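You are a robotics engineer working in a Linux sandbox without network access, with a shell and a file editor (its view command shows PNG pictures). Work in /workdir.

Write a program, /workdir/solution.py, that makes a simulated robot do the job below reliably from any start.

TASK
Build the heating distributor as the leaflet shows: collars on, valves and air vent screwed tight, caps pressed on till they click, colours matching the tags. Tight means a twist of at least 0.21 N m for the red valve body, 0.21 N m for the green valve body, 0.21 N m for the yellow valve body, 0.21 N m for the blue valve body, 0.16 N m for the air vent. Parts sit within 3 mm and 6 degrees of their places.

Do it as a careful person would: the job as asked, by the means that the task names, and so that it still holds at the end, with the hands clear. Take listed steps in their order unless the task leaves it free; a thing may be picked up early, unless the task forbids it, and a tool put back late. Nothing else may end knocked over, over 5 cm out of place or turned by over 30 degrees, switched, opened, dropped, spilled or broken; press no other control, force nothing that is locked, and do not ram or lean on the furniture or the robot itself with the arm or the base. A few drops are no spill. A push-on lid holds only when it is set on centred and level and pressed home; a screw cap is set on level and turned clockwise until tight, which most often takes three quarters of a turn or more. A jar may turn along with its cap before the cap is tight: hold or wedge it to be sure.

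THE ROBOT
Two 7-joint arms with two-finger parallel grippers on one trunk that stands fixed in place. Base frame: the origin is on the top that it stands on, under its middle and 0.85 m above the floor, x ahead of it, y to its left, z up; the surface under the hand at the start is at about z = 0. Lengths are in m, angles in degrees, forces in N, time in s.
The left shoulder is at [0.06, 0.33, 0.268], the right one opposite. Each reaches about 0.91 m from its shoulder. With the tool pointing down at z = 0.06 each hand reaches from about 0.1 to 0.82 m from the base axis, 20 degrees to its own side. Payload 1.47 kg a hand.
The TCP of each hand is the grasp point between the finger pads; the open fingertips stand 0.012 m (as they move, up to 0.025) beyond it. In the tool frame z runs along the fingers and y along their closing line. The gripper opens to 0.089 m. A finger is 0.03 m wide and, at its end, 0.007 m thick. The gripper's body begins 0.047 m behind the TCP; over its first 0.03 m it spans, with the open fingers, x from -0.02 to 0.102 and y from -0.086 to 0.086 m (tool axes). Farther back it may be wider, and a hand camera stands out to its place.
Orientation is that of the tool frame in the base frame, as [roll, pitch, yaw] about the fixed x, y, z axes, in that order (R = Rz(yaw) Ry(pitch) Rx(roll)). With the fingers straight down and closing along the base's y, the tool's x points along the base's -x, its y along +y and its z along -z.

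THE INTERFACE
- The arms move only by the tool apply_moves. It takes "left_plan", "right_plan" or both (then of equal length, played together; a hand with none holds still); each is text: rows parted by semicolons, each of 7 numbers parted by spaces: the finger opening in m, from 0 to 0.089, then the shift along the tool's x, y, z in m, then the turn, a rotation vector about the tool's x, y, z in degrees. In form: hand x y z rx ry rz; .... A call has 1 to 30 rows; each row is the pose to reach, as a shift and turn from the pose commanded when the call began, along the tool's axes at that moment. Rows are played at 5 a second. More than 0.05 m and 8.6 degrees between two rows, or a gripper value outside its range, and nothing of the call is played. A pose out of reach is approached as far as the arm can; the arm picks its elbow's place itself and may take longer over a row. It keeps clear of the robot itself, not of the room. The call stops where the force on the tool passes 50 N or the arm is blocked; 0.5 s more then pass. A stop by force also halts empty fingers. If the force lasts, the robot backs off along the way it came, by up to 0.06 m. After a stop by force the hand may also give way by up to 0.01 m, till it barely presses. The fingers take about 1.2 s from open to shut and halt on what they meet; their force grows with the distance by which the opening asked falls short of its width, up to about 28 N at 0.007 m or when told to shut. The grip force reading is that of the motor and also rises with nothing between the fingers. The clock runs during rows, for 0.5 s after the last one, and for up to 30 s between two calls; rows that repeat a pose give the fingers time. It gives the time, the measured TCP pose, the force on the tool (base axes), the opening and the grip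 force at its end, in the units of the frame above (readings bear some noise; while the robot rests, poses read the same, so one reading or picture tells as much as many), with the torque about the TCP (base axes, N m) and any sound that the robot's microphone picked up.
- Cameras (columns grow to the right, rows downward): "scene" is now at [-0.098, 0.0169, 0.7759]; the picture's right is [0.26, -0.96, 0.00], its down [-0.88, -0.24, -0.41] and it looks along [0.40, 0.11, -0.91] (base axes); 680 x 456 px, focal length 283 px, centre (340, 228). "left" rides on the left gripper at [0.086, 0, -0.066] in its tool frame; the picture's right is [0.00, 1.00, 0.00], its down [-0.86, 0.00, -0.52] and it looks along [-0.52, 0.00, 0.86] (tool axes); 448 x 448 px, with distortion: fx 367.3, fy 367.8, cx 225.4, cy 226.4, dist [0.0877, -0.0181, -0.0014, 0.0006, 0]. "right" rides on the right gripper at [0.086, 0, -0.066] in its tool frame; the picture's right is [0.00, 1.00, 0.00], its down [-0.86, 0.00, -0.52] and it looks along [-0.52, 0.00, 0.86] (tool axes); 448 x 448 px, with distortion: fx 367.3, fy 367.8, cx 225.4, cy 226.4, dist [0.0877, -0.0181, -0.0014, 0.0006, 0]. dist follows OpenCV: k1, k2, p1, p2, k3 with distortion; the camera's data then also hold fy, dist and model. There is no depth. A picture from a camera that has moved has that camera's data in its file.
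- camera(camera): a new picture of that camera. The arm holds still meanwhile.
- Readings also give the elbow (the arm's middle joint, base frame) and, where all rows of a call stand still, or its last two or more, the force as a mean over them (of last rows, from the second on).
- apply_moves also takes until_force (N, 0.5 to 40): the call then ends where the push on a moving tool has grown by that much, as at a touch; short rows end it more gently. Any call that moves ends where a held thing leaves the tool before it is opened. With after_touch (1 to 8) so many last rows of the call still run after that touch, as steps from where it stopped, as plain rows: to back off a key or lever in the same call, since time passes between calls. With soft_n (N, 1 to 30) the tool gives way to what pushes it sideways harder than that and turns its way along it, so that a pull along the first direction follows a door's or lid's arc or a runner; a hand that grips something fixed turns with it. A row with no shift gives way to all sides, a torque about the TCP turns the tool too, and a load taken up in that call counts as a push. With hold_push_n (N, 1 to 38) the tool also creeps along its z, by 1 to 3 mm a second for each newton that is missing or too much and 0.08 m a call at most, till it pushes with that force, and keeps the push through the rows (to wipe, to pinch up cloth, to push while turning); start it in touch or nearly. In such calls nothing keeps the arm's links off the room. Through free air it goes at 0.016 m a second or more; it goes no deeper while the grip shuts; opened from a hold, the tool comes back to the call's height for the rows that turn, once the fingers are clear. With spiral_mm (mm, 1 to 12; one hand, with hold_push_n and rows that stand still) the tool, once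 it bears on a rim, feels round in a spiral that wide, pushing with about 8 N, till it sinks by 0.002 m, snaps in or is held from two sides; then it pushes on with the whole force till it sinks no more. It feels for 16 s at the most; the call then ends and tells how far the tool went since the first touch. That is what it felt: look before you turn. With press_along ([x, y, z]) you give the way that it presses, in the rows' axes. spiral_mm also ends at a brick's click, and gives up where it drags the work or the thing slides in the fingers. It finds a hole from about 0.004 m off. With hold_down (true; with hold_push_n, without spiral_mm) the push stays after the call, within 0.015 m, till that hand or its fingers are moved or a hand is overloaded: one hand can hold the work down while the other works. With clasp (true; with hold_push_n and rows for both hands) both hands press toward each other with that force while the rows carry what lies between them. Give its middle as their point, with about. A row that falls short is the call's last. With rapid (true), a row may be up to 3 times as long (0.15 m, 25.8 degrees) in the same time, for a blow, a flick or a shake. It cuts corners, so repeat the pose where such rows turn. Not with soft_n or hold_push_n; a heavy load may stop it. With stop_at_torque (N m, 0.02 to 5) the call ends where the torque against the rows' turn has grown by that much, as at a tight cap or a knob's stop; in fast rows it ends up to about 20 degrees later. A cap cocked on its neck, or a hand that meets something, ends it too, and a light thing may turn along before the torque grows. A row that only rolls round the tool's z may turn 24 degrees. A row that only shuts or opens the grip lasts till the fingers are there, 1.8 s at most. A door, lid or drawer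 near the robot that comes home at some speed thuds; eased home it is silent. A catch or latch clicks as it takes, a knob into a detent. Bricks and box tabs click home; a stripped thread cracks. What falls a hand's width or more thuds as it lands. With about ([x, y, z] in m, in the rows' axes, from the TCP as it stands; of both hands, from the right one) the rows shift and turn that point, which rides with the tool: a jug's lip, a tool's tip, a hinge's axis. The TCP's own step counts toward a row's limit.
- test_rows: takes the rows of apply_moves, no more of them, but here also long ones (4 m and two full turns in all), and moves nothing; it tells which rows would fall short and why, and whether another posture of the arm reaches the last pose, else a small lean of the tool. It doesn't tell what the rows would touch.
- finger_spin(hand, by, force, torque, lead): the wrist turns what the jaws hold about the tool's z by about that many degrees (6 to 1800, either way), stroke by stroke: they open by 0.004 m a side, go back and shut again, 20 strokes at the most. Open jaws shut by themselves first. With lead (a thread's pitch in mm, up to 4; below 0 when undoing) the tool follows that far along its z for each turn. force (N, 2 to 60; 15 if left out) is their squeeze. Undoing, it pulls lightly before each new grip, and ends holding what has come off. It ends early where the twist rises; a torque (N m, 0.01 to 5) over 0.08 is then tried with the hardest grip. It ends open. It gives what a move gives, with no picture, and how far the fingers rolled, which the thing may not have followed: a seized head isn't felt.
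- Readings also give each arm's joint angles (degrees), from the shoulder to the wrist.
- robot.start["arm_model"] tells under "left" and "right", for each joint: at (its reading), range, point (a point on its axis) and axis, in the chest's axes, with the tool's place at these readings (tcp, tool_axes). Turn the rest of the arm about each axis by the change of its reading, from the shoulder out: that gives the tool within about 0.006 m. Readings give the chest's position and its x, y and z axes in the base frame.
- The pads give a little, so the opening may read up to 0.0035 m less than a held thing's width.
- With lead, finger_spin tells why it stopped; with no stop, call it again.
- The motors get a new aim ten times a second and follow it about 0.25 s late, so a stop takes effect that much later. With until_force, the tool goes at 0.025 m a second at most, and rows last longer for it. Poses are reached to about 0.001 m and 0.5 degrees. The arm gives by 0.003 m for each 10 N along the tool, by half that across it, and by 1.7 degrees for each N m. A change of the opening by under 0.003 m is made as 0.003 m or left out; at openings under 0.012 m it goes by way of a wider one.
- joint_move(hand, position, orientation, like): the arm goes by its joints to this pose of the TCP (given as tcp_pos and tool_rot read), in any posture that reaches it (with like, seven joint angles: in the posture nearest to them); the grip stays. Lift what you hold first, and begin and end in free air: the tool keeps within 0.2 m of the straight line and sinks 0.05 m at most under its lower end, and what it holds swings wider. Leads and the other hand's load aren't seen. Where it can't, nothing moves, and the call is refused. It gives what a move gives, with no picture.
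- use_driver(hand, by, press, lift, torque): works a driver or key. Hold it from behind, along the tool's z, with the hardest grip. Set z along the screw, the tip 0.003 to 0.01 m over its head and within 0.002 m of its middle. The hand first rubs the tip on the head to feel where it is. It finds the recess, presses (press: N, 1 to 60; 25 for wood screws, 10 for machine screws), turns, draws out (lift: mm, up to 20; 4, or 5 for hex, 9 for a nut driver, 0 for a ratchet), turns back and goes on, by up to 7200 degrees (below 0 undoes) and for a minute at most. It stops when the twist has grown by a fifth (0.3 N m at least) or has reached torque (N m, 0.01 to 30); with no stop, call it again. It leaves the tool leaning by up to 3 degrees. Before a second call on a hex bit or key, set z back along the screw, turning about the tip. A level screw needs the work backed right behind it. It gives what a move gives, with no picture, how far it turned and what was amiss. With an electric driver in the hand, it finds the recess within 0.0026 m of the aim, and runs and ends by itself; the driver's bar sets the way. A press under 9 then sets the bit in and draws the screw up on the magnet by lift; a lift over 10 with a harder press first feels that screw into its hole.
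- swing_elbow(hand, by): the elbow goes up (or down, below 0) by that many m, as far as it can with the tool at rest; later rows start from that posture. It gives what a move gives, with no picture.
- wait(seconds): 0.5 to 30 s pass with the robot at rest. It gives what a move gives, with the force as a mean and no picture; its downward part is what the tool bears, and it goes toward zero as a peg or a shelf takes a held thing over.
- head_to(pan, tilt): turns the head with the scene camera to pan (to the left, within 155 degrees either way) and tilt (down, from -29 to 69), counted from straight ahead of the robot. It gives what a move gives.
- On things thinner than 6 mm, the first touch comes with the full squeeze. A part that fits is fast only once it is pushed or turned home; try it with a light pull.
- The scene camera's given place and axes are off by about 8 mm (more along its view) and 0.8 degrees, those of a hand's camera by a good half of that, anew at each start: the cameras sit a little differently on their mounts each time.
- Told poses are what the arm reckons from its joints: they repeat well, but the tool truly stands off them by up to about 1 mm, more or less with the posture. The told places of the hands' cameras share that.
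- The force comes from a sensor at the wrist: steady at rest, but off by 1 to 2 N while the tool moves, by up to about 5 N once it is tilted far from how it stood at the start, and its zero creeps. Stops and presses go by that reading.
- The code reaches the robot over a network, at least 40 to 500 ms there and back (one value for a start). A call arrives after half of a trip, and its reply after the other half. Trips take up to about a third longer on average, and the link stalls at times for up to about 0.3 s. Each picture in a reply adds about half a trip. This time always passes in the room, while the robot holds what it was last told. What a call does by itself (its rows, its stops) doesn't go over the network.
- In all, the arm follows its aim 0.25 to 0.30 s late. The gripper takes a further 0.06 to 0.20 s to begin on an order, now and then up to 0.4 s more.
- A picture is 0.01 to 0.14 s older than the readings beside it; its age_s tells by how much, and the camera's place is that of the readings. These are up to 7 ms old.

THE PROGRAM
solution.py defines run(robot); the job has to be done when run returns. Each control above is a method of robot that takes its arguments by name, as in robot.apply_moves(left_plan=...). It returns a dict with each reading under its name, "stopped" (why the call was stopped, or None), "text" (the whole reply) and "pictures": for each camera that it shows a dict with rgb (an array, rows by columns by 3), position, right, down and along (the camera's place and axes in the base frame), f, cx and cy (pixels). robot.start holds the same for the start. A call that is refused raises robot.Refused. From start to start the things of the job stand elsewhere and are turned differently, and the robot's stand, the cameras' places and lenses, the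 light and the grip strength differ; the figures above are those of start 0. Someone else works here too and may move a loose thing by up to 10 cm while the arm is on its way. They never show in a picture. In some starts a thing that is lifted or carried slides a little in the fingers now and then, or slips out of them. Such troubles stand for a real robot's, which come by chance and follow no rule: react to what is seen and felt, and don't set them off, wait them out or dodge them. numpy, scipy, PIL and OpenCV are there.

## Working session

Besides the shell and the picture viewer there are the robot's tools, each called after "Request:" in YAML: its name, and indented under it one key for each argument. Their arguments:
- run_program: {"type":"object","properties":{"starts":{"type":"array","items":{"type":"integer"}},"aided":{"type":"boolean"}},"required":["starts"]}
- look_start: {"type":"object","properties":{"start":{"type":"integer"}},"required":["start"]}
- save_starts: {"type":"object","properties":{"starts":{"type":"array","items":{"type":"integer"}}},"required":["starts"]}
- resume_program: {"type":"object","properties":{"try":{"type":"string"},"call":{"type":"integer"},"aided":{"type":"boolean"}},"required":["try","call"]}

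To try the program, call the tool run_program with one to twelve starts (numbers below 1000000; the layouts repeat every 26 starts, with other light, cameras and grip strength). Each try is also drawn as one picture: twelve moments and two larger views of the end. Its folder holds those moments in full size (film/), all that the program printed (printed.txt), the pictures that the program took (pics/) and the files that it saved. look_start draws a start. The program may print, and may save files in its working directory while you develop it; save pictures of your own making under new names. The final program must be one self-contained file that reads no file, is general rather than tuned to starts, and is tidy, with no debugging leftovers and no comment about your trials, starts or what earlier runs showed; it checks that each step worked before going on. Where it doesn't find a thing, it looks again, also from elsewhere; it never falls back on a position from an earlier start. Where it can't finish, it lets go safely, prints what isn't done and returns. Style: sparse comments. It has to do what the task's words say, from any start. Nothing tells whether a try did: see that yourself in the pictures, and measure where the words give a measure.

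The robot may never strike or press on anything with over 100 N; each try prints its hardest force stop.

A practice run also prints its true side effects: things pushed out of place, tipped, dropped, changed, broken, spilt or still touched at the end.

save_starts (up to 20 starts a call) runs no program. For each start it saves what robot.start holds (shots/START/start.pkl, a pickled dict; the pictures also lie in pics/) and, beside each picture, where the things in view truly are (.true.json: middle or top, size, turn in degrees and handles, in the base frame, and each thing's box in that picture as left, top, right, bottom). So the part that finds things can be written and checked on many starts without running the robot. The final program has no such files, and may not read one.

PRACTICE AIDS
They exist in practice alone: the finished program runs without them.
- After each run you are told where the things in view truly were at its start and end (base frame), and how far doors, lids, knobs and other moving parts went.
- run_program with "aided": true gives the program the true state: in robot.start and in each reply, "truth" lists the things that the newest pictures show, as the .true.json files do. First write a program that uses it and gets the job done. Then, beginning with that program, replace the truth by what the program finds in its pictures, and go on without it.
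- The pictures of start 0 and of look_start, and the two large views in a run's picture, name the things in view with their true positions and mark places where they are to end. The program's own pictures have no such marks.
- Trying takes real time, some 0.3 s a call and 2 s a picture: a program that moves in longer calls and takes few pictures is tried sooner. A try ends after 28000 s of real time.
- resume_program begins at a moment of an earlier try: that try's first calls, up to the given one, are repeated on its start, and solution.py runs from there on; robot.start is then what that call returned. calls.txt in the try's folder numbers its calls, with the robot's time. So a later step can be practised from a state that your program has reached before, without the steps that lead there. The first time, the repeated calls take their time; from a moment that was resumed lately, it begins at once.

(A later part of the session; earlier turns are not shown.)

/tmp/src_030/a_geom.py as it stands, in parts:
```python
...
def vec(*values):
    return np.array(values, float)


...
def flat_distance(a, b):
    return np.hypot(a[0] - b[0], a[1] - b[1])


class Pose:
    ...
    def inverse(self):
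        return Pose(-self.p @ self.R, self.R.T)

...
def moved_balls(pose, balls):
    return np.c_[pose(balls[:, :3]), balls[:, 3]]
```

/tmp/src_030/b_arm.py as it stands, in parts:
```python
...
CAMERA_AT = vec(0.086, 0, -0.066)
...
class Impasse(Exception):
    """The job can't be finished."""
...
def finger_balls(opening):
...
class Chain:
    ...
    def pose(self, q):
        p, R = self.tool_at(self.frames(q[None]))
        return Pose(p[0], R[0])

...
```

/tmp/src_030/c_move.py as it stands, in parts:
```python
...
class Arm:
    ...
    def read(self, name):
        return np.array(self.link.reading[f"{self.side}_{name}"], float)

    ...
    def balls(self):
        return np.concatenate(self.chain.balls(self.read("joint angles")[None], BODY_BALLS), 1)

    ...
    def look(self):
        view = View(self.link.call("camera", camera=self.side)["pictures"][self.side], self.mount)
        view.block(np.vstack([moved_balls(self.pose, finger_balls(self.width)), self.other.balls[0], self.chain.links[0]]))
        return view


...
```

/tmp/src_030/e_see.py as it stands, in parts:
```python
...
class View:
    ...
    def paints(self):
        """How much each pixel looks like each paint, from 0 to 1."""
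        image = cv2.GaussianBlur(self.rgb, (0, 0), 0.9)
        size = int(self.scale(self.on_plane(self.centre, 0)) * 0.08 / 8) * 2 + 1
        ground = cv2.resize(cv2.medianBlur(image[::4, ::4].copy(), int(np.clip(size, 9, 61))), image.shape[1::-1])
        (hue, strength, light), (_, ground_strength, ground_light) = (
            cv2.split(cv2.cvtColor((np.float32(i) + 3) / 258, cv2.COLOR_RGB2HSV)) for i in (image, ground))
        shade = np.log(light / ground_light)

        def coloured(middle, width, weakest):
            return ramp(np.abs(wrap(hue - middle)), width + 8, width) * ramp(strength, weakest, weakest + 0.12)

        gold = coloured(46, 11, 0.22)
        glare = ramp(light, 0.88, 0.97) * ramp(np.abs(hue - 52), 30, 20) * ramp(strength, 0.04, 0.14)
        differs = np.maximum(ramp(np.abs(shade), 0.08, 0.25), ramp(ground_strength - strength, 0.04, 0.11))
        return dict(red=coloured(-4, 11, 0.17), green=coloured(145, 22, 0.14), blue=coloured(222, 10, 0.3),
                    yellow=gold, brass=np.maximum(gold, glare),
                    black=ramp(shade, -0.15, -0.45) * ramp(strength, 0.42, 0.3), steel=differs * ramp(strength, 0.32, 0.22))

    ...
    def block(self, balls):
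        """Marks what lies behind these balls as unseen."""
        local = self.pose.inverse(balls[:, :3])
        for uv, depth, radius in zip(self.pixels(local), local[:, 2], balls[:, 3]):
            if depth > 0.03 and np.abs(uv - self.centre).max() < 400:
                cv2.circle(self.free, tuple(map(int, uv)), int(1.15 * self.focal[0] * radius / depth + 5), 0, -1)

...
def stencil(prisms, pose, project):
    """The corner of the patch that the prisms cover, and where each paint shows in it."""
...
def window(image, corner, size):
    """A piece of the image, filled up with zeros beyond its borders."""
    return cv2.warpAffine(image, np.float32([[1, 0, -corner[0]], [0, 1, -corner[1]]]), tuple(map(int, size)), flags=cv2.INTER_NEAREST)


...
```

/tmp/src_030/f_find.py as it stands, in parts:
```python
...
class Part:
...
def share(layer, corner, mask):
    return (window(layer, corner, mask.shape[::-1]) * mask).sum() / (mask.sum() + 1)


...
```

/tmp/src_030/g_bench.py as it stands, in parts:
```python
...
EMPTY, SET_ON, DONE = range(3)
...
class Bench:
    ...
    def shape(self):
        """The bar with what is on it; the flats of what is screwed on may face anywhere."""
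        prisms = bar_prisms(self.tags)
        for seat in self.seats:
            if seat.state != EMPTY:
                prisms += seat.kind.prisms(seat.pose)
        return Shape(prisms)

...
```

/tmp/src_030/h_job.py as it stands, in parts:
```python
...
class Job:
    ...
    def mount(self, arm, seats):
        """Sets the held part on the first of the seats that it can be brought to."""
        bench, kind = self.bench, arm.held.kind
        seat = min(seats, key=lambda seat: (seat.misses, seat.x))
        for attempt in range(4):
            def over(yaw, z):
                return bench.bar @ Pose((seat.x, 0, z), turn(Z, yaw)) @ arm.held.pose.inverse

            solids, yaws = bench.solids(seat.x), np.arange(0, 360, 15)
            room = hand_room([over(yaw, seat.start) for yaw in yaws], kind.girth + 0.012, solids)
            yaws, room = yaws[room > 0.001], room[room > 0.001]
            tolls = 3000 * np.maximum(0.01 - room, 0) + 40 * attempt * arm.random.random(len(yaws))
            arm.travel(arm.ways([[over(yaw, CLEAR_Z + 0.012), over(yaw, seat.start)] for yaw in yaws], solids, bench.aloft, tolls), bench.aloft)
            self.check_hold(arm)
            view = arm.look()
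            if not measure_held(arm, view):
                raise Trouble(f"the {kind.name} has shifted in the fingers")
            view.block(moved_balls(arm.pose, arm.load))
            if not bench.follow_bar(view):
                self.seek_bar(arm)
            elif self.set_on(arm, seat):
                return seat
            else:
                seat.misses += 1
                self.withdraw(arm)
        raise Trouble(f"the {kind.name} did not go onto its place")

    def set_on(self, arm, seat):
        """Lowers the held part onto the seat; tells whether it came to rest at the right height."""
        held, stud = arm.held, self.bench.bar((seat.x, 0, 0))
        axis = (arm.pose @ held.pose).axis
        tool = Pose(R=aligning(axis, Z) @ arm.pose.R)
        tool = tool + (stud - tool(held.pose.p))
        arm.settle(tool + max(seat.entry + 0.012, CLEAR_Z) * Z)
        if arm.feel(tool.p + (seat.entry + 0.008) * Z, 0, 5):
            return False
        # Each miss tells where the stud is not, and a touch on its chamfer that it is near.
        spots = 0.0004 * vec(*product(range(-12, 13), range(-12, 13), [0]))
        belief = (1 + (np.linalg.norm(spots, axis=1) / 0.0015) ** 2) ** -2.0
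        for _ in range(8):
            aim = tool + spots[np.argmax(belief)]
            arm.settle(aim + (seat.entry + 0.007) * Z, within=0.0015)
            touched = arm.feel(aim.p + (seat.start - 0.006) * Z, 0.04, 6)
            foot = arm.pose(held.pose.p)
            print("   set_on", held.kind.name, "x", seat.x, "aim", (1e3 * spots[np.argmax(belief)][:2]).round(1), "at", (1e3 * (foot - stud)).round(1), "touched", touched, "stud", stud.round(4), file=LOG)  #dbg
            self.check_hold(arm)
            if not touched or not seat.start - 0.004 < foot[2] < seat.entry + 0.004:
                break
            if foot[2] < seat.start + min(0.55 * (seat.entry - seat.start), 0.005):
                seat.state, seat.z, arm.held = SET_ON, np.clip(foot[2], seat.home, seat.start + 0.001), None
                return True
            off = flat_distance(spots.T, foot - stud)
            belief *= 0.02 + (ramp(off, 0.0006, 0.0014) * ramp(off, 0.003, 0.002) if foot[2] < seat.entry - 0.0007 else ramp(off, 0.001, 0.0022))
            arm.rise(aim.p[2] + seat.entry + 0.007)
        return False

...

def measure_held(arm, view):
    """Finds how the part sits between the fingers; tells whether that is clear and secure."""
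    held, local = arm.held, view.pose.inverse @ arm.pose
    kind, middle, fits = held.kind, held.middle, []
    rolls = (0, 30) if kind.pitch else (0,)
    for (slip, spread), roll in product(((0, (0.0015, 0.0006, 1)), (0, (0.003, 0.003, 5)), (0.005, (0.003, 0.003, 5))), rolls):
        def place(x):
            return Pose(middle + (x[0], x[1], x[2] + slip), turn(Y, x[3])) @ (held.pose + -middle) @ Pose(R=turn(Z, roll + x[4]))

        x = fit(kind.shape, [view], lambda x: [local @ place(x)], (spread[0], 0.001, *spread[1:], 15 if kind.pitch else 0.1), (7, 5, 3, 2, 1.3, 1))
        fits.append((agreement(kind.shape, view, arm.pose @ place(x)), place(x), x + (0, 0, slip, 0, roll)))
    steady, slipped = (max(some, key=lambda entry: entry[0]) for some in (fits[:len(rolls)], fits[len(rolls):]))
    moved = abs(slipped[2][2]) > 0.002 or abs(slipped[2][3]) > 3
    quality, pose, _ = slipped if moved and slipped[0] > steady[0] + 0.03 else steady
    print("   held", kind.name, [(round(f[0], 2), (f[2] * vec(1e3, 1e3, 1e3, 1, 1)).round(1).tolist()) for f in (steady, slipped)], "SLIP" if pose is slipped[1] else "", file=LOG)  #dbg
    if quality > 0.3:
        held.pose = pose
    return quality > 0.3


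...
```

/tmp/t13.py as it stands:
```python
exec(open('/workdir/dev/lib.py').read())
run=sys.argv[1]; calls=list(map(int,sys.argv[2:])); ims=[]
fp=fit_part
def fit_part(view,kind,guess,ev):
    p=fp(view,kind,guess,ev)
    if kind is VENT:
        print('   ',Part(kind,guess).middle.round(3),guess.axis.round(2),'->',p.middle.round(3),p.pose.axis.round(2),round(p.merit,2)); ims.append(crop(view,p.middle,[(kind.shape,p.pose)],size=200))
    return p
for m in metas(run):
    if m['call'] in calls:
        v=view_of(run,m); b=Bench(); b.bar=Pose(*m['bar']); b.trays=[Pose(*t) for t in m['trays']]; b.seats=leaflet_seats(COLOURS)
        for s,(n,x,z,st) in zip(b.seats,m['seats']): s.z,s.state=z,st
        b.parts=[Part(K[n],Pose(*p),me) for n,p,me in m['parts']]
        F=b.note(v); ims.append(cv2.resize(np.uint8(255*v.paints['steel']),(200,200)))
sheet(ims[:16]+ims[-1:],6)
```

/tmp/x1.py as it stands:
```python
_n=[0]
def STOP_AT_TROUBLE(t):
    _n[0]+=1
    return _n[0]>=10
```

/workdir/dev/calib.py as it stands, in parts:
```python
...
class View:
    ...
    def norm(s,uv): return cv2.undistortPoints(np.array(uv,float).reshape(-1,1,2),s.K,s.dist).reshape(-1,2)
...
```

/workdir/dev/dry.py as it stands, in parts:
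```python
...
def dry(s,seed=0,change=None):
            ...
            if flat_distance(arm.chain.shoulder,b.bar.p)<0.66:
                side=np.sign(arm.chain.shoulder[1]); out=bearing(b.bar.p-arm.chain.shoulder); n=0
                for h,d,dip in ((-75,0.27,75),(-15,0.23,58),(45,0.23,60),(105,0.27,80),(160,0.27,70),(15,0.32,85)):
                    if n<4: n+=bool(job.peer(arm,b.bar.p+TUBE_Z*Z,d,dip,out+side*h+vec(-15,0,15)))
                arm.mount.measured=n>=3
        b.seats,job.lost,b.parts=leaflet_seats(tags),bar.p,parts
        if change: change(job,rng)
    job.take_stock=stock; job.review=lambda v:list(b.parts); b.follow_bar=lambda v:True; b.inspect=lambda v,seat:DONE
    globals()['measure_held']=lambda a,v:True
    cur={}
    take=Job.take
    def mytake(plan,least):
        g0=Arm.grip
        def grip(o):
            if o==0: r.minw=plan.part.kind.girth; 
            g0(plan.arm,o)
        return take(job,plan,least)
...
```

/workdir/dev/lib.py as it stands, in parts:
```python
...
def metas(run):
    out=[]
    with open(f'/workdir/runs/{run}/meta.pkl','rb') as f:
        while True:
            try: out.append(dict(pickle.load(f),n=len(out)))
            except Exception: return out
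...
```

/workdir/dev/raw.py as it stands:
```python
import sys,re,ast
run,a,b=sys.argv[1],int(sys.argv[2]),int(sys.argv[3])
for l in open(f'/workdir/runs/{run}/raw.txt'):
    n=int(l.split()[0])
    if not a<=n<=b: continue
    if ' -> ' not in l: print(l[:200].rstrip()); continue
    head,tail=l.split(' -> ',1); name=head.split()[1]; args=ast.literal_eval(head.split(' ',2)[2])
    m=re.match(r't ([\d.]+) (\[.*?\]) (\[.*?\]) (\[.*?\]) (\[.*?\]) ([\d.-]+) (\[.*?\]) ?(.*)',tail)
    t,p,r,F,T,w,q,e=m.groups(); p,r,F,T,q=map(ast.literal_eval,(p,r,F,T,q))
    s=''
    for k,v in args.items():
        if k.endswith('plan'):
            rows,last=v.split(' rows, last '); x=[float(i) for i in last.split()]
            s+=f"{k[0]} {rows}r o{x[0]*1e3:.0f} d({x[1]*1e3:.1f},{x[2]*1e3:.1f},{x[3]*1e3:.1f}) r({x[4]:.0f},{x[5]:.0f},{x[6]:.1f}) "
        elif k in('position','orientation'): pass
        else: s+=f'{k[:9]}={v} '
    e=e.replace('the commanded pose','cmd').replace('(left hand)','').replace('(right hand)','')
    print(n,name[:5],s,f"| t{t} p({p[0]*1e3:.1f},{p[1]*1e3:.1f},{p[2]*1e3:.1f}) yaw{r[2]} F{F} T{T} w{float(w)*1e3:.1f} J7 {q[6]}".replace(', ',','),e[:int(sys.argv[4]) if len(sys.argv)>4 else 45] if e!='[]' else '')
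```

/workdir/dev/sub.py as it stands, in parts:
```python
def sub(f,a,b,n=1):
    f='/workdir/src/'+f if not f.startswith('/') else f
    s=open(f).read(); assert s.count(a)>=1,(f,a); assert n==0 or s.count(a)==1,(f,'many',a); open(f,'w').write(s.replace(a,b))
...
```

View /tmp/m.png

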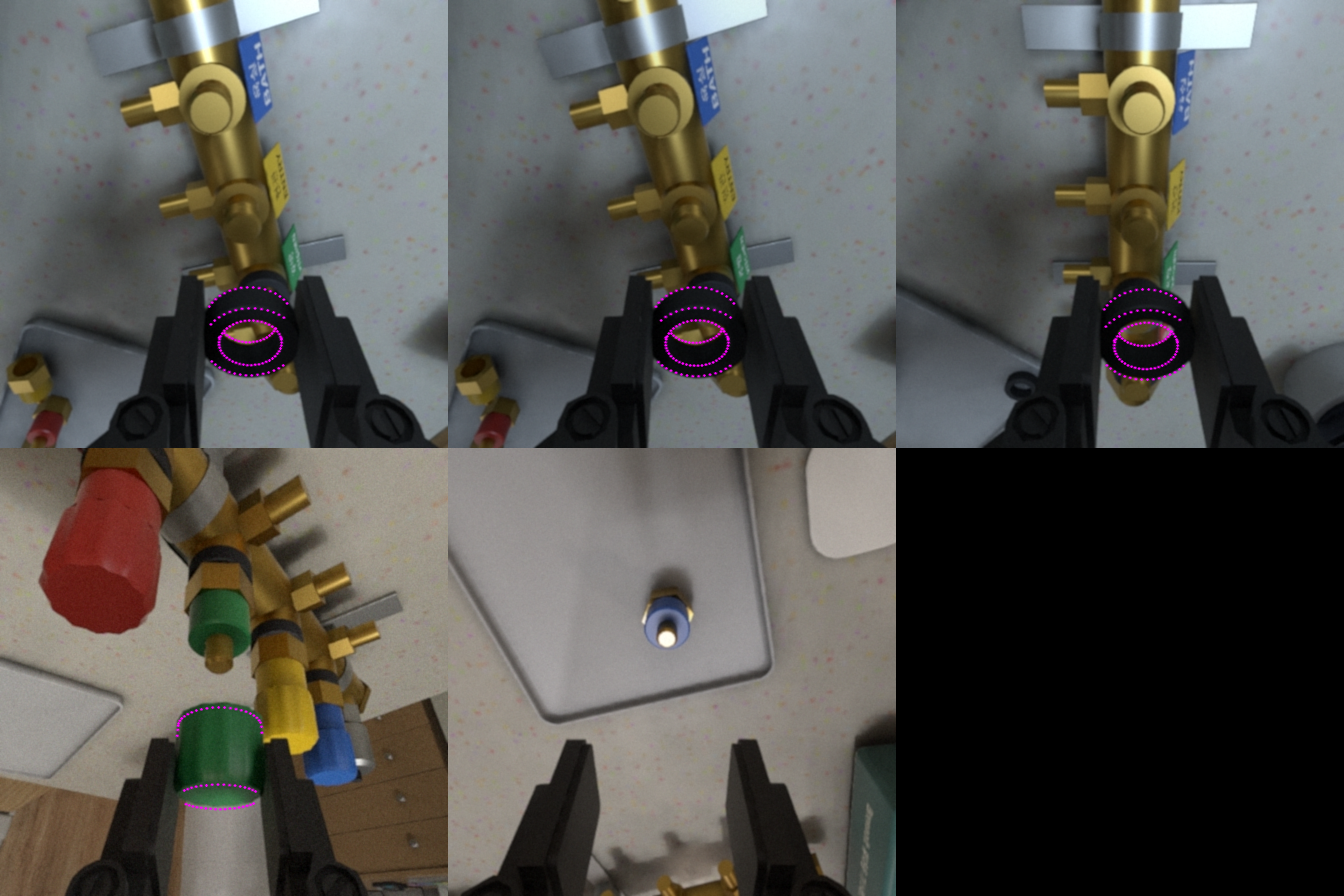

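```bash
cd /workdir && cat > dev/touches.py <<'E'
import re,glob,sys
E={'collar':88,'valve':88,'vent':80,'cap':123}
for f in sorted(sum((glob.glob(f'/workdir/runs/{r}_*/log.txt') for r in sys.argv[1:]),[])):
    seq=[];held=''
    for l in open(f).read().splitlines()+['   held']:
        if l.startswith('   held'):
            if len(seq)>2: print(f.split('/')[-2],sort,'SLIP' in held and 'SLIP' or '',re.findall(r'\[(-?[\d.]+, -?[\d.]+, -?[\d.]+),',held),' '.join(seq))
            seq=[];held=l
        m=re.match(r'   set_on .*?(collar|valve|vent|cap) x .* at \[(.*?)\]',l)
        if m:
            sort=m[1]; x,y,z=map(float,m[2].split()); seq.append(f'{z-E[sort]:.1f}' if z-E[sort]>-5 else f'in({x},{y})')
E
python3 dev/touches.py 022 028 030 | cut -c1-200
```

```text
022_start26 valve  ['1.2, 0.2, 0.1', '0.8, 0.2, 0.5'] -1.2 -1.1 -2.0 -1.6 in(-0.5,-0.3)
022_start46 cap  ['0.2, 0.8, 0.3', '-1.1, 0.6, 1.8'] -2.2 -0.8 -0.5 in(-0.4,-0.0)
022_start54 collar  ['-2.0, -0.8, -0.7', '-0.5, -0.9, -2.2'] -2.4 -2.3 -2.3 -2.3 -2.4 -2.4 -2.2 -2.4
022_start54 collar  ['0.6, -0.2, -0.2', '0.6, -0.2, -0.1'] -2.0 -1.8 -2.2 -3.0 -2.1 -2.0 -2.2 -2.0
022_start54 collar  ['0.6, -0.2, -0.2', '1.4, -0.3, -1.0'] -1.8 -1.8 -2.1 -3.2 -3.1 in(-0.1,1.3)
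022_start54 cap  ['1.5, -1.6, 0.7', '0.0, -1.7, 2.1'] -2.2 -2.1 in(-0.2,0.4)
028_start27 cap  ['-0.6, -1.3, -0.1', '-1.2, -1.2, 0.5'] -0.7 -2.2 -2.3 -1.6 -2.3 in(0.4,-0.5)
028_start31 cap  ['-0.3, 0.2, 0.2', '-1.4, 0.3, 1.4'] -1.4 -0.1 -0.4 in(0.2,-1.3)
028_start33 vent  ['0.2, -0.2, -0.0', '1.1, -0.2, -1.0'] -1.7 0.1 -1.7 0.0 -1.6 in(0.0,1.5)
028_start33 cap  ['0.1, -0.7, 0.1', '-0.1, -0.7, 0.2'] -1.2 -0.5 in(-0.4,-0.6)
028_start51 valve  ['1.6, 0.2, 0.3', '1.0, 0.2, 1.0'] -1.8 -0.8 -1.1 0.3 in(-0.4,0.6)
028_start51 valve  ['2.0, 0.1, 0.7', '1.3, 0.1, 1.5'] -0.2 1.0 0.9 1.1 1.0 1.4 in(0.7,1.9)
030_start29 cap  ['-0.3, -0.4, 0.2', '-1.2, -0.5, 1.3'] -1.8 -1.5 in(0.6,-0.3)
030_start30 cap  ['0.4, -0.1, 0.5', '-0.4, -0.2, 1.3'] -1.9 -1.3 in(-0.4,-0.5)
030_start30 cap  ['-1.0, 0.5, 0.2', '-1.9, 0.4, 1.2'] -1.9 -1.0 -1.4 in(0.6,-0.4)
030_start34 cap  ['0.8, -0.6, 0.5', '-0.4, -0.5, 1.8'] -1.2 -2.1 in(-0.3,-0.3)
030_start35 cap  ['-0.1, -0.4, 0.1', '-0.5, -0.4, 0.6'] -1.8 -2.0 in(0.2,-0.2)
030_start36 collar  ['1.6, 0.1, 0.3', '-0.3, -0.1, 2.5'] -2.2 -1.0 in(0.4,0.8)
030_start36 valve  ['1.5, 1.0, 0.3', '0.8, 0.9, 1.1'] -1.7 -0.2 in(0.4,1.1)
030_start36 vent  ['1.6, -0.1, 0.6', '0.4, -0.1, 1.4'] -0.3 1.0 0.8 1.0 0.3 0.7 0.1 0.9
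030_start36 cap  ['0.5, -1.1, 0.4', '-0.7, -1.0, 1.7'] -1.2 -0.8 -1.2 in(-0.5,-0.3)
030_start37 collar  ['-3.8, 0.5, -1.0', '-1.9, 0.4, -2.9'] -3.2 -3.1 -2.9 -3.2 -3.3 -3.4 -3.2 -3.4
030_start37 collar  ['-0.1, -0.0, -0.3', '0.9, 0.0, -1.2'] -2.9 -3.0 -3.0 -3.0 -3.1 -3.1 -2.9 -3.2
030_start37 collar  ['-0.1, 0.3, -0.3', '0.9, 0.3, -1.2'] -2.9 -3.0 -3.0 -2.7 -2.9 -3.0 -2.9 -3.2
030_start37 collar  ['0.9, 0.2, -0.1', '1.3, 0.2, -0.5'] -2.9 -3.1 -3.0 -3.9 -2.9 -3.0 -4.3 -3.2
030_start37 cap  ['0.5, -0.5, 0.1', '0.5, -0.5, 0.1'] -2.0 -2.7 -0.3 in(-0.4,-0.1)
030_start41 vent  ['-1.0, -0.3, -0.1', '-0.9, -0.3, -0.1'] -0.8 1.1 in(-0.6,0.5)
030_start41 cap SLIP ['-0.7, -0.3, 0.3', '-2.6, -0.4, 2.8'] -3.3 -2.8 -1.8 -1.5 -1.6 -2.5 -1.6 -2.2
```

```bash
cd /workdir && sed -i 's/if kind is VENT:/if kind.name==sys.argv[2]:/; s/calls=list(map(int,sys.argv\[2:\]))/calls=list(map(int,sys.argv[3:]))/' /tmp/t13.py && cat >> /tmp/t13.py <<'E'
k=K[sys.argv[2]]; p=[p for p in [Part(K[n],Pose(*p),me) for n,p,me in [x for x in metas(run) if x['call'] in calls][-1]['parts']] if p.kind is k][0]
c,ms=stencil(k.shape.solid,p.pose,v.project); hsv=cv2.cvtColor((np.float32(cv2.GaussianBlur(v.rgb,(0,0),0.9))+3)/258,cv2.COLOR_RGB2HSV)
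for n,mk in ms.items():
    w=window(hsv,c,mk.shape[::-1])[mk>0]; print(n,np.percentile(w,(20,50,80),axis=0).round(2).tolist(),share(v.paints[n],c,mk))
E
python3 /tmp/t13.py 030_start29 'blue valve' 261; grep -h hover runs/0{22,28,30}*/log.txt | python3 -c "
import sys,re,collections,numpy as np
D=collections.defaultdict(list)
for l in sys.stdin:
    m=re.match(r'   hover (.*?) \[\(([\d.]+)',l)
    if m: D[m[1]].append(float(m[2]))
for k,v in sorted(D.items()): print(k,len(v),np.percentile(v,(0,5,20,50)).round(2))"
```

```text
    [0.32  0.323 0.03 ] [-0.  0.  1.] -> [0.32  0.323 0.03 ] [-0.  0.  1.] -0.18
blue [[225.33, 0.19, 0.33], [228.0, 0.25, 0.56], [230.77, 0.36, 0.64]] 0.19650653
brass [[32.73, 0.08, 0.22], [36.67, 0.22, 0.35], [60.0, 0.42, 0.81]] 0.39629617
air vent 49 [0.2  0.22 0.32 0.47]
blue cap 17 [0.19 0.21 0.25 0.34]
blue valve 35 [0.15 0.37 0.42 0.59]
collar 87 [0.38 0.51 0.57 0.65]
green cap 18 [0.23 0.24 0.31 0.39]
green valve 29 [0.02 0.36 0.45 0.55]
red cap 17 [0.22 0.24 0.25 0.28]
red valve 35 [0.23 0.33 0.44 0.51]
yellow cap 17 [0.19 0.19 0.25 0.41]
yellow valve 36 [0.42 0.44 0.55 0.66]
```

```bash
cd /workdir && export OMP_NUM_THREADS=1 OPENBLAS_NUM_THREADS=1; (python3 dev/t_find5.py 0 > /tmp/o1 & python3 dev/t_find5.py 1 > /tmp/o2; wait); cat /tmp/o1 /tmp/o2; cat > /tmp/e.py <<'E'
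exec(open('/workdir/dev/sub.py').read())
sub('e_see.py','''        gold = coloured(46, 11, 0.22)
''','''        gold = coloured(46, 11, 0.22)
        blue = np.maximum(coloured(222, 10, 0.3), coloured(226, 8, ground_strength + 0.05))
''')
sub('e_see.py','''        return dict(red=coloured(-4, 11, 0.17), green=coloured(145, 22, 0.14), blue=coloured(222, 10, 0.3),
                    yellow=gold, brass=np.maximum(gold, glare),
''','''        return dict(red=coloured(-4, 11, 0.17), green=coloured(145, 22, 0.14), blue=blue, yellow=gold, brass=np.maximum(gold, glare),
''')
sub('c_move.py','''        view.block(np.vstack([moved_balls(self.pose, finger_balls(self.width)), self.other.balls[0], self.chain.links[0]]))
''','''        view.block(moved_balls(self.pose, finger_balls(self.width)))
        if not self.held:
            view.block(np.vstack([self.other.balls[0], self.chain.links[0]]))
''')
E
python3 /tmp/e.py; python3 /tmp/t13.py 030_start29 'blue valve' 261;  (python3 dev/t_find5.py 0 > /tmp/o1 & python3 dev/t_find5.py 1 > /tmp/o2; wait); cat /tmp/o1 /tmp/o2
```

```text
MISS 011_start2 5 red cap
FALSE 011_start2 11 yellow valve [0.264 0.075 0.018] 0.11
MISS 011_start2 11 blue valve
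FALSE 011_start5 13 air vent [0.245 0.274 0.019] 0.04
FALSE 011_start16 4 air vent [ 0.255 -0.128  0.019] 0.1
collar 37 [0.12 0.23 0.45 0.66]
valve 23 [0.24 0.39 0.54 0.74]
cap 25 [0.18 0.31 0.38 0.53]
air vent 6 [0.24 0.3  0.44 0.58]
FALSE 011_start3 2 air vent [0.28  0.543 0.019] 0.05
FALSE 011_start3 9 air vent [0.409 0.017 0.015] 0.0
FALSE 011_start3 10 air vent [0.407 0.102 0.015] 0.0
FALSE 011_start3 15 air vent [0.408 0.016 0.015] 0.02
FALSE 011_start11 16 air vent [ 0.308 -0.204  0.015] -0.01
collar 35 [-0.01  0.29  0.42  0.64]
valve 22 [0.13 0.35 0.45 0.61]
cap 26 [0.3  0.36 0.49 0.57]
air vent 7 [0.22 0.31 0.48 0.67]
    [0.32  0.323 0.03 ] [-0.  0.  1.] -> [0.32  0.323 0.03 ] [-0.  0.  1.] 0.44
    [0.32  0.322 0.027] [0. 0. 1.] -> [0.32  0.323 0.027] [0. 0. 1.] 0.45
blue [[225.33, 0.19, 0.33], [228.0, 0.25, 0.56], [230.77, 0.36, 0.64]] 0.8447645
brass [[32.73, 0.08, 0.22], [36.67, 0.22, 0.35], [60.0, 0.42, 0.81]] 0.39629617
MISS 011_start2 5 red cap
FALSE 011_start2 11 yellow valve [0.264 0.075 0.018] 0.11
MISS 011_start2 11 blue valve
FALSE 011_start5 13 air vent [0.245 0.274 0.019] 0.04
FALSE 011_start16 4 air vent [ 0.255 -0.128  0.019] 0.1
collar 37 [0.12 0.23 0.45 0.66]
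valve 23 [0.24 0.39 0.56 0.74]
cap 25 [0.18 0.32 0.39 0.55]
air vent 6 [0.24 0.3  0.44 0.58]
FALSE 011_start3 2 air vent [0.28  0.543 0.019] 0.05
FALSE 011_start3 9 air vent [0.409 0.017 0.015] 0.0
FALSE 011_start3 10 air vent [0.407 0.102 0.015] 0.0
FALSE 011_start3 15 air vent [0.408 0.016 0.015] 0.02
FALSE 011_start11 16 air vent [ 0.308 -0.204  0.015] -0.01
collar 35 [-0.01  0.29  0.42  0.64]
valve 22 [0.13 0.35 0.49 0.61]
cap 26 [0.3  0.37 0.5  0.59]
air vent 7 [0.22 0.31 0.48 0.67]
```

```bash
cd /workdir && cat > /tmp/e.py <<'E'
exec(open('/workdir/dev/sub.py').read())
sub('h_job.py','''        belief = (1 + (np.linalg.norm(spots, axis=1) / 0.0015) ** 2) ** -2.0
''','''        belief, heights = (1 + (np.linalg.norm(spots, axis=1) / 0.0015) ** 2) ** -2.0, []
''')
sub('h_job.py','''            off = flat_distance(spots.T, foot - stud)
''','''            heights = sorted(heights + [foot[2] - seat.entry])
            if len(heights) > 3 and heights[-1] - heights[-3] < 0.0005 and abs(heights[-2]) > 0.0014:
                # A picture leaves open how far along its line of sight the part sits; the stud's flat top tells.
                sight = held.middle - CAMERA_AT
                held.pose += sight * heights[-2] / -(arm.pose.R @ sight)[2]
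                break
            off = flat_distance(spots.T, foot - stud)
''')
sub('h_job.py','''            if not measure_held(arm, view):
''','''            if not measure_held(arm, view, 0.15 if attempt else 0.03):
''')
sub('h_job.py','''def measure_held(arm, view):
    """Finds how the part sits between the fingers; tells whether that is clear and secure."""
''','''def measure_held(arm, view, lead):
    """Finds how the part sits between the fingers, and tells whether that is clear; a slip has to fit better by lead."""
''')
sub('h_job.py','''slipped[0] > steady[0] + 0.03''','''slipped[0] > steady[0] + lead''')
E
python3 /tmp/e.py; sed -i "s/globals()\['measure_held'\]=lambda a,v:True/globals()['measure_held']=lambda a,v,l:True/" dev/dry.py; cat > /tmp/xs.py <<'E'
_fasten=Job.fasten
def _f2(self,arm,seat):
    _fasten(self,arm,seat)
    if sum(s.state==DONE for s in self.bench.seats)>=UNTIL: raise Impasse('test over')
Job.fasten=_f2
UNTIL=3
E
python3 dev/mkresume.py 030_start37 77 /tmp/x1.py /tmp/xs.py
```

```text
2022 lines
```

Request:
resume_program:
  try: "030_start37"
  call: 77
  aided: true

```text
start 37: the program ran to its end; ended at 241 s after 45 calls; force stops 0; side effects: none; picture: runs/031_start37/film.png
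truly, at the start (base frame, m): distributor bar middle [0.27, -0.02, 0.044], turned -50.0 degrees; seal collar middle [0.267, 0.428, 0.009], turned 72.0 degrees; seal collar middle [0.256, 0.338, 0.009], turned -90.0 degrees; seal collar middle [0.259, 0.29, 0.009], turned 21.0 degrees; seal collar middle [0.227, 0.194, 0.009], turned 121.0 degrees; red valve body middle [0.336, 0.271, 0.028], turned -90.0 degrees; red valve cap middle [0.368, -0.515, 0.017], turned 69.0 degrees; green valve body middle [0.336, 0.405, 0.028], turned -90.0 degrees; green valve cap middle [0.271, -0.46, 0.017], turned 132.0 degrees; yellow valve body middle [0.361, 0.226, 0.018], turned 158.0 degrees; yellow valve cap middle [0.345, -0.451, 0.017], turned -32.0 degrees; blue valve body middle [0.336, 0.338, 0.028], turned -90.0 degrees; blue valve cap middle [0.279, -0.4, 0.017], turned 96.0 degrees; air vent middle [0.333, -0.321, 0.019], turned -81.0 degrees; camping stove knob middle [0.435, -0.22, 0.05], turned to 0.0 degrees (shut 0.0, open 150.0); canister lever middle [0.429, -0.163, 0.062], turned to 0.0 degrees (shut 0.0, open 45.0)
truly, at the end (base frame, m): distributor bar middle [0.27, -0.02, 0.044], turned -50.0 degrees; seal collar middle [0.283, -0.036, 0.071], turned 115.0 degrees; seal collar middle [0.246, 0.008, 0.071], turned 56.0 degrees; seal collar middle [0.209, 0.052, 0.071], turned 20.0 degrees; seal collar middle [0.227, 0.194, 0.009], turned 121.0 degrees; red valve body middle [0.336, 0.271, 0.028], turned -90.0 degrees; red valve cap middle [0.368, -0.515, 0.017], turned 69.0 degrees; green valve body middle [0.336, 0.405, 0.028], turned -90.0 degrees; green valve cap middle [0.271, -0.46, 0.017], turned 132.0 degrees; yellow valve body middle [0.361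, 0.226, 0.018], turned 157.0 degrees; yellow valve cap middle [0.345, -0.451, 0.017], turned -32.0 degrees; blue valve body middle [0.336, 0.338, 0.028], turned -90.0 degrees; blue valve cap middle [0.279, -0.4, 0.017], turned 96.0 degrees; air vent middle [0.333, -0.321, 0.019], turned -81.0 degrees; leaflet middle [0.286, -0.786, 0.133], turned -91.0 degrees; noodle block middle [0.52, -0.63, 0.041], turned -80.0 degrees
truly, parts that move: camping stove knob turns from 0 (shut) to 150 (open) degrees: 0 at the start, 0 to 0 on the way, 0 at the end; canister lever turns from 0 (shut) to 45 (open) degrees: 0 at the start, 0 to 0 on the way, 0 at the end; kitchen scale tare button slides from 0 (shut) to 2 (open) mm: -0 at the start, -0 to -0 on the way, -0 at the end; rice cooker cook button slides from 0 (shut) to 3 (open) mm: -0 at the start, -0 to -0 on the way, -0 at the end; rice cooker cancel button slides from 0 (shut) to 3 (open) mm: -0 at the start, -0 to -0 on the way, -0 at the end; lid lock handle turns from 0 (shut) to 90 (open) degrees: 0 at the start, 0 to 0 on the way, 0 at the end; rice cooker lid turns from 0 (shut) to 92 (open) degrees: -0 at the start, -0 to -0 on the way, -0 at the end
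test over
Not done: collar, red valve, green valve, yellow valve, blue valve, air vent, red cap, green cap, yellow cap, blue cap
```

```bash
cd /workdir; cut -c1-160 runs/031_start37/log.txt; python3 dev/raw.py 031_start37 1 12 60 | cut -c1-200; python3 - <<'E'
exec(open('/workdir/dev/lib.py').read())
for m in metas('031_start37'):
    if m['held']:
        tool=Pose(*m['tool']); T=[t for t in m['truth'] if 'collar' in t['name'] and t['centre'][2]>0.1]
        print(m['call'],(Pose(*m['held'][1])((0,0,0.005))*1e3).round(1),[((tool.inverse(vec(*t['centre'])))*1e3).round(1) for t in T],[t.get('tilt') for t in T])
E
```

```text
t 163.9 call 0 [2, 2, 0, 0, 0, 0, 0, 0, 0, 0, 0, 0, 0]
   hover collar [(0.49, [0.3, -0.4, 0.0])]
   grasp l l collar [0.2673 0.4282 0.009 ] [0. 0. 1.] toll 20 room 7.0 open 0.045 tilt 0 False
   lift -0.2
   held collar [(0.66, [-3.4, 0.5, -0.9, -0.2, 0.0]), (0.66, [-1.5, 0.4, -2.7, 0.5, 0.0])] 
   bar [0.8  0.4  0.65] moved [0.7 0.2]
   set_on collar x 0.021 aim [0. 0.] at [-0.2 -0.2 84.5] touched True stud [ 0.2836 -0.0369  0.    ]
   set_on collar x 0.021 aim [0.8 0.8] at [ 1.1  0.5 84.6] touched True stud [ 0.2836 -0.0369  0.    ]
   set_on collar x 0.021 aim [0.  1.2] at [ 0.3  0.7 84.4] touched True stud [ 0.2836 -0.0369  0.    ]
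   set_on collar x 0.021 aim [ 0.8 -1.2] at [ 1.2 -0.6 84.7] touched True stud [ 0.2836 -0.0369  0.    ]
   held collar [(0.61, [-1.2, 0.2, 0.0, 0.6, 0.0]), (0.62, [-2.6, 0.2, 1.3, 0.6, -0.0])] 
   bar [0.8  0.38 0.65] moved [-0.8 -0.2]
   set_on collar x 0.021 aim [0. 0.] at [ 0.   0.1 85.9] touched True stud [ 0.2829 -0.0364  0.    ]
   set_on collar x 0.021 aim [-0.4 -1.2] at [-0.2 -0.5 86.1] touched True stud [ 0.2829 -0.0364  0.    ]
   set_on collar x 0.021 aim [ 1.2 -0.4] at [ 2.3 -0.8 87.8] touched True stud [ 0.2829 -0.0364  0.    ]
   set_on collar x 0.021 aim [-1.2  0.8] at [-0.8  0.5 68.7] touched True stud [ 0.2829 -0.0364  0.    ]
   bar [0.79 0.42 0.62] moved [0.  0.1]
   inspect collar edge 0.82 paint 0.99 dz 1.2
1 joint hand=left  | t166.7 p(344.8,243.0,179.1) yaw-151.7 F[-0.4,0.3,-0.3] T[-0.04,-0.03,0.0] w42.4 J7 -121.4 
2 joint hand=left  | t168.5 p(266.5,429.0,174.7) yaw-79.9 F[0.1,-0.1,-0.4] T[0.02,0.03,0.01] w42.4 J7 -92.2 
3 camer camera=left  | t168.5 p(266.5,429.0,174.7) yaw-79.9 F[0.1,-0.1,-0.4] T[0.02,0.03,0.01] w42.4 J7 -92.2 
4 apply l 2r o45 d(8.8,0.7,9.8) r(-0,-0,10.1)  | t171.9 p(267.8,420.1,165.4) yaw-90.1 F[-0.3,-0.1,-0.4] T[0.02,-0.02,0.01] w45.6 J7 -98.7 
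5 apply l 16r o45 d(0.4,0.0,135.0) r(0,0,0.0) until_for=5  | t179.5 p(267.7,420.4,30.4) yaw-90.1 F[-0.2,-0.1,0.0] T[0.03,-0.02,0.01] w45.6 J7 -97.7 
6 apply l 1r o0 d(0.0,0.0,0.0) r(0,0,0.0)  | t181.0 p(267.7,420.4,30.4) yaw-90.1 F[-0.1,-0.2,0.2] T[0.04,0.0,0.0] w30.0 J7 -97.7 
7 apply l 3r o0 d(0.0,-0.0,-12.0) r(0,0,0.0)  | t182.3 p(268.2,420.4,41.9) yaw-90.1 F[-0.2,0.0,-0.2] T[0.0,-0.01,0.0] w30.0 J7 -97.7 
8 apply l 3r o0 d(0.0,-0.0,-48.1) r(0,0,0.0)  | t183.7 p(267.1,420.1,90.4) yaw-90.1 F[-0.2,0.0,-0.2] T[0.01,-0.02,0.01] w30.0 J7 -98.1 
9 apply l 5r o0 d(-0.6,0.2,-104.6) r(0,0,0.0)  | t185.4 p(267.2,419.6,194.8) yaw-90.1 F[-0.1,0.1,-0.4] T[-0.01,0.0,0.01] w30.0 J7 -98.3 
10 joint hand=left  | t188.5 p(286.9,-42.3,176.0) yaw-50.3 F[-0.1,-0.4,-0.3] T[0.06,-0.01,0.02] w30.0 J7 8.1 
11 camer camera=left  | t188.5 p(286.9,-42.3,176.0) yaw-50.3 F[-0.1,-0.4,-0.3] T[0.06,-0.01,0.02] w30.0 J7 8.1 
12 apply l 1r o0 d(4.8,-1.4,12.4) r(-0,0,0.0)  | t190.2 p(291.9,-45.9,163.5) yaw-50.3 F[-0.3,-0.6,-0.2] T[0.08,-0.04,0.01] w30.0 J7 7.8 
11 [-7.7  0.  21.4] [array([-6.5, -0.4, 17. ])] [1]
25 [-7.3  0.5 17.2] [array([-7.9, -0.1, 17.4])] [0]
```

```bash
cd /workdir && ls && cat build.py && wc -l src/* && cat /tmp/x1.py
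```

```text
build.py
dev
pics
runs
shots
solution.py
src
start0
tab.py
"""build.py final | dev [extra files]"""
import sys, glob
text = "\n\n".join(open(f).read().strip("\n") + "\n" for f in sorted(glob.glob("/workdir/src/*.py")))
if sys.argv[1] == "final":
    text = "".join(l for l in text.splitlines(True) if not l.rstrip().endswith("#dbg"))
else:
    text += open("/workdir/dev/prelude.py").read() + "".join(open(f).read() for f in sys.argv[2:])
compile(text, "solution.py", "exec")
open("/workdir/solution.py", "w").write(text)
print(text.count("\n"), "lines")
  134 src/a_geom.py
  151 src/b_arm.py
  278 src/c_move.py
  129 src/d_shape.py
  180 src/e_see.py
  253 src/f_find.py
  249 src/g_bench.py
  581 src/h_job.py
 1955 total
_n=[0]
def STOP_AT_TROUBLE(t):
    _n[0]+=1
    return _n[0]>=10
```

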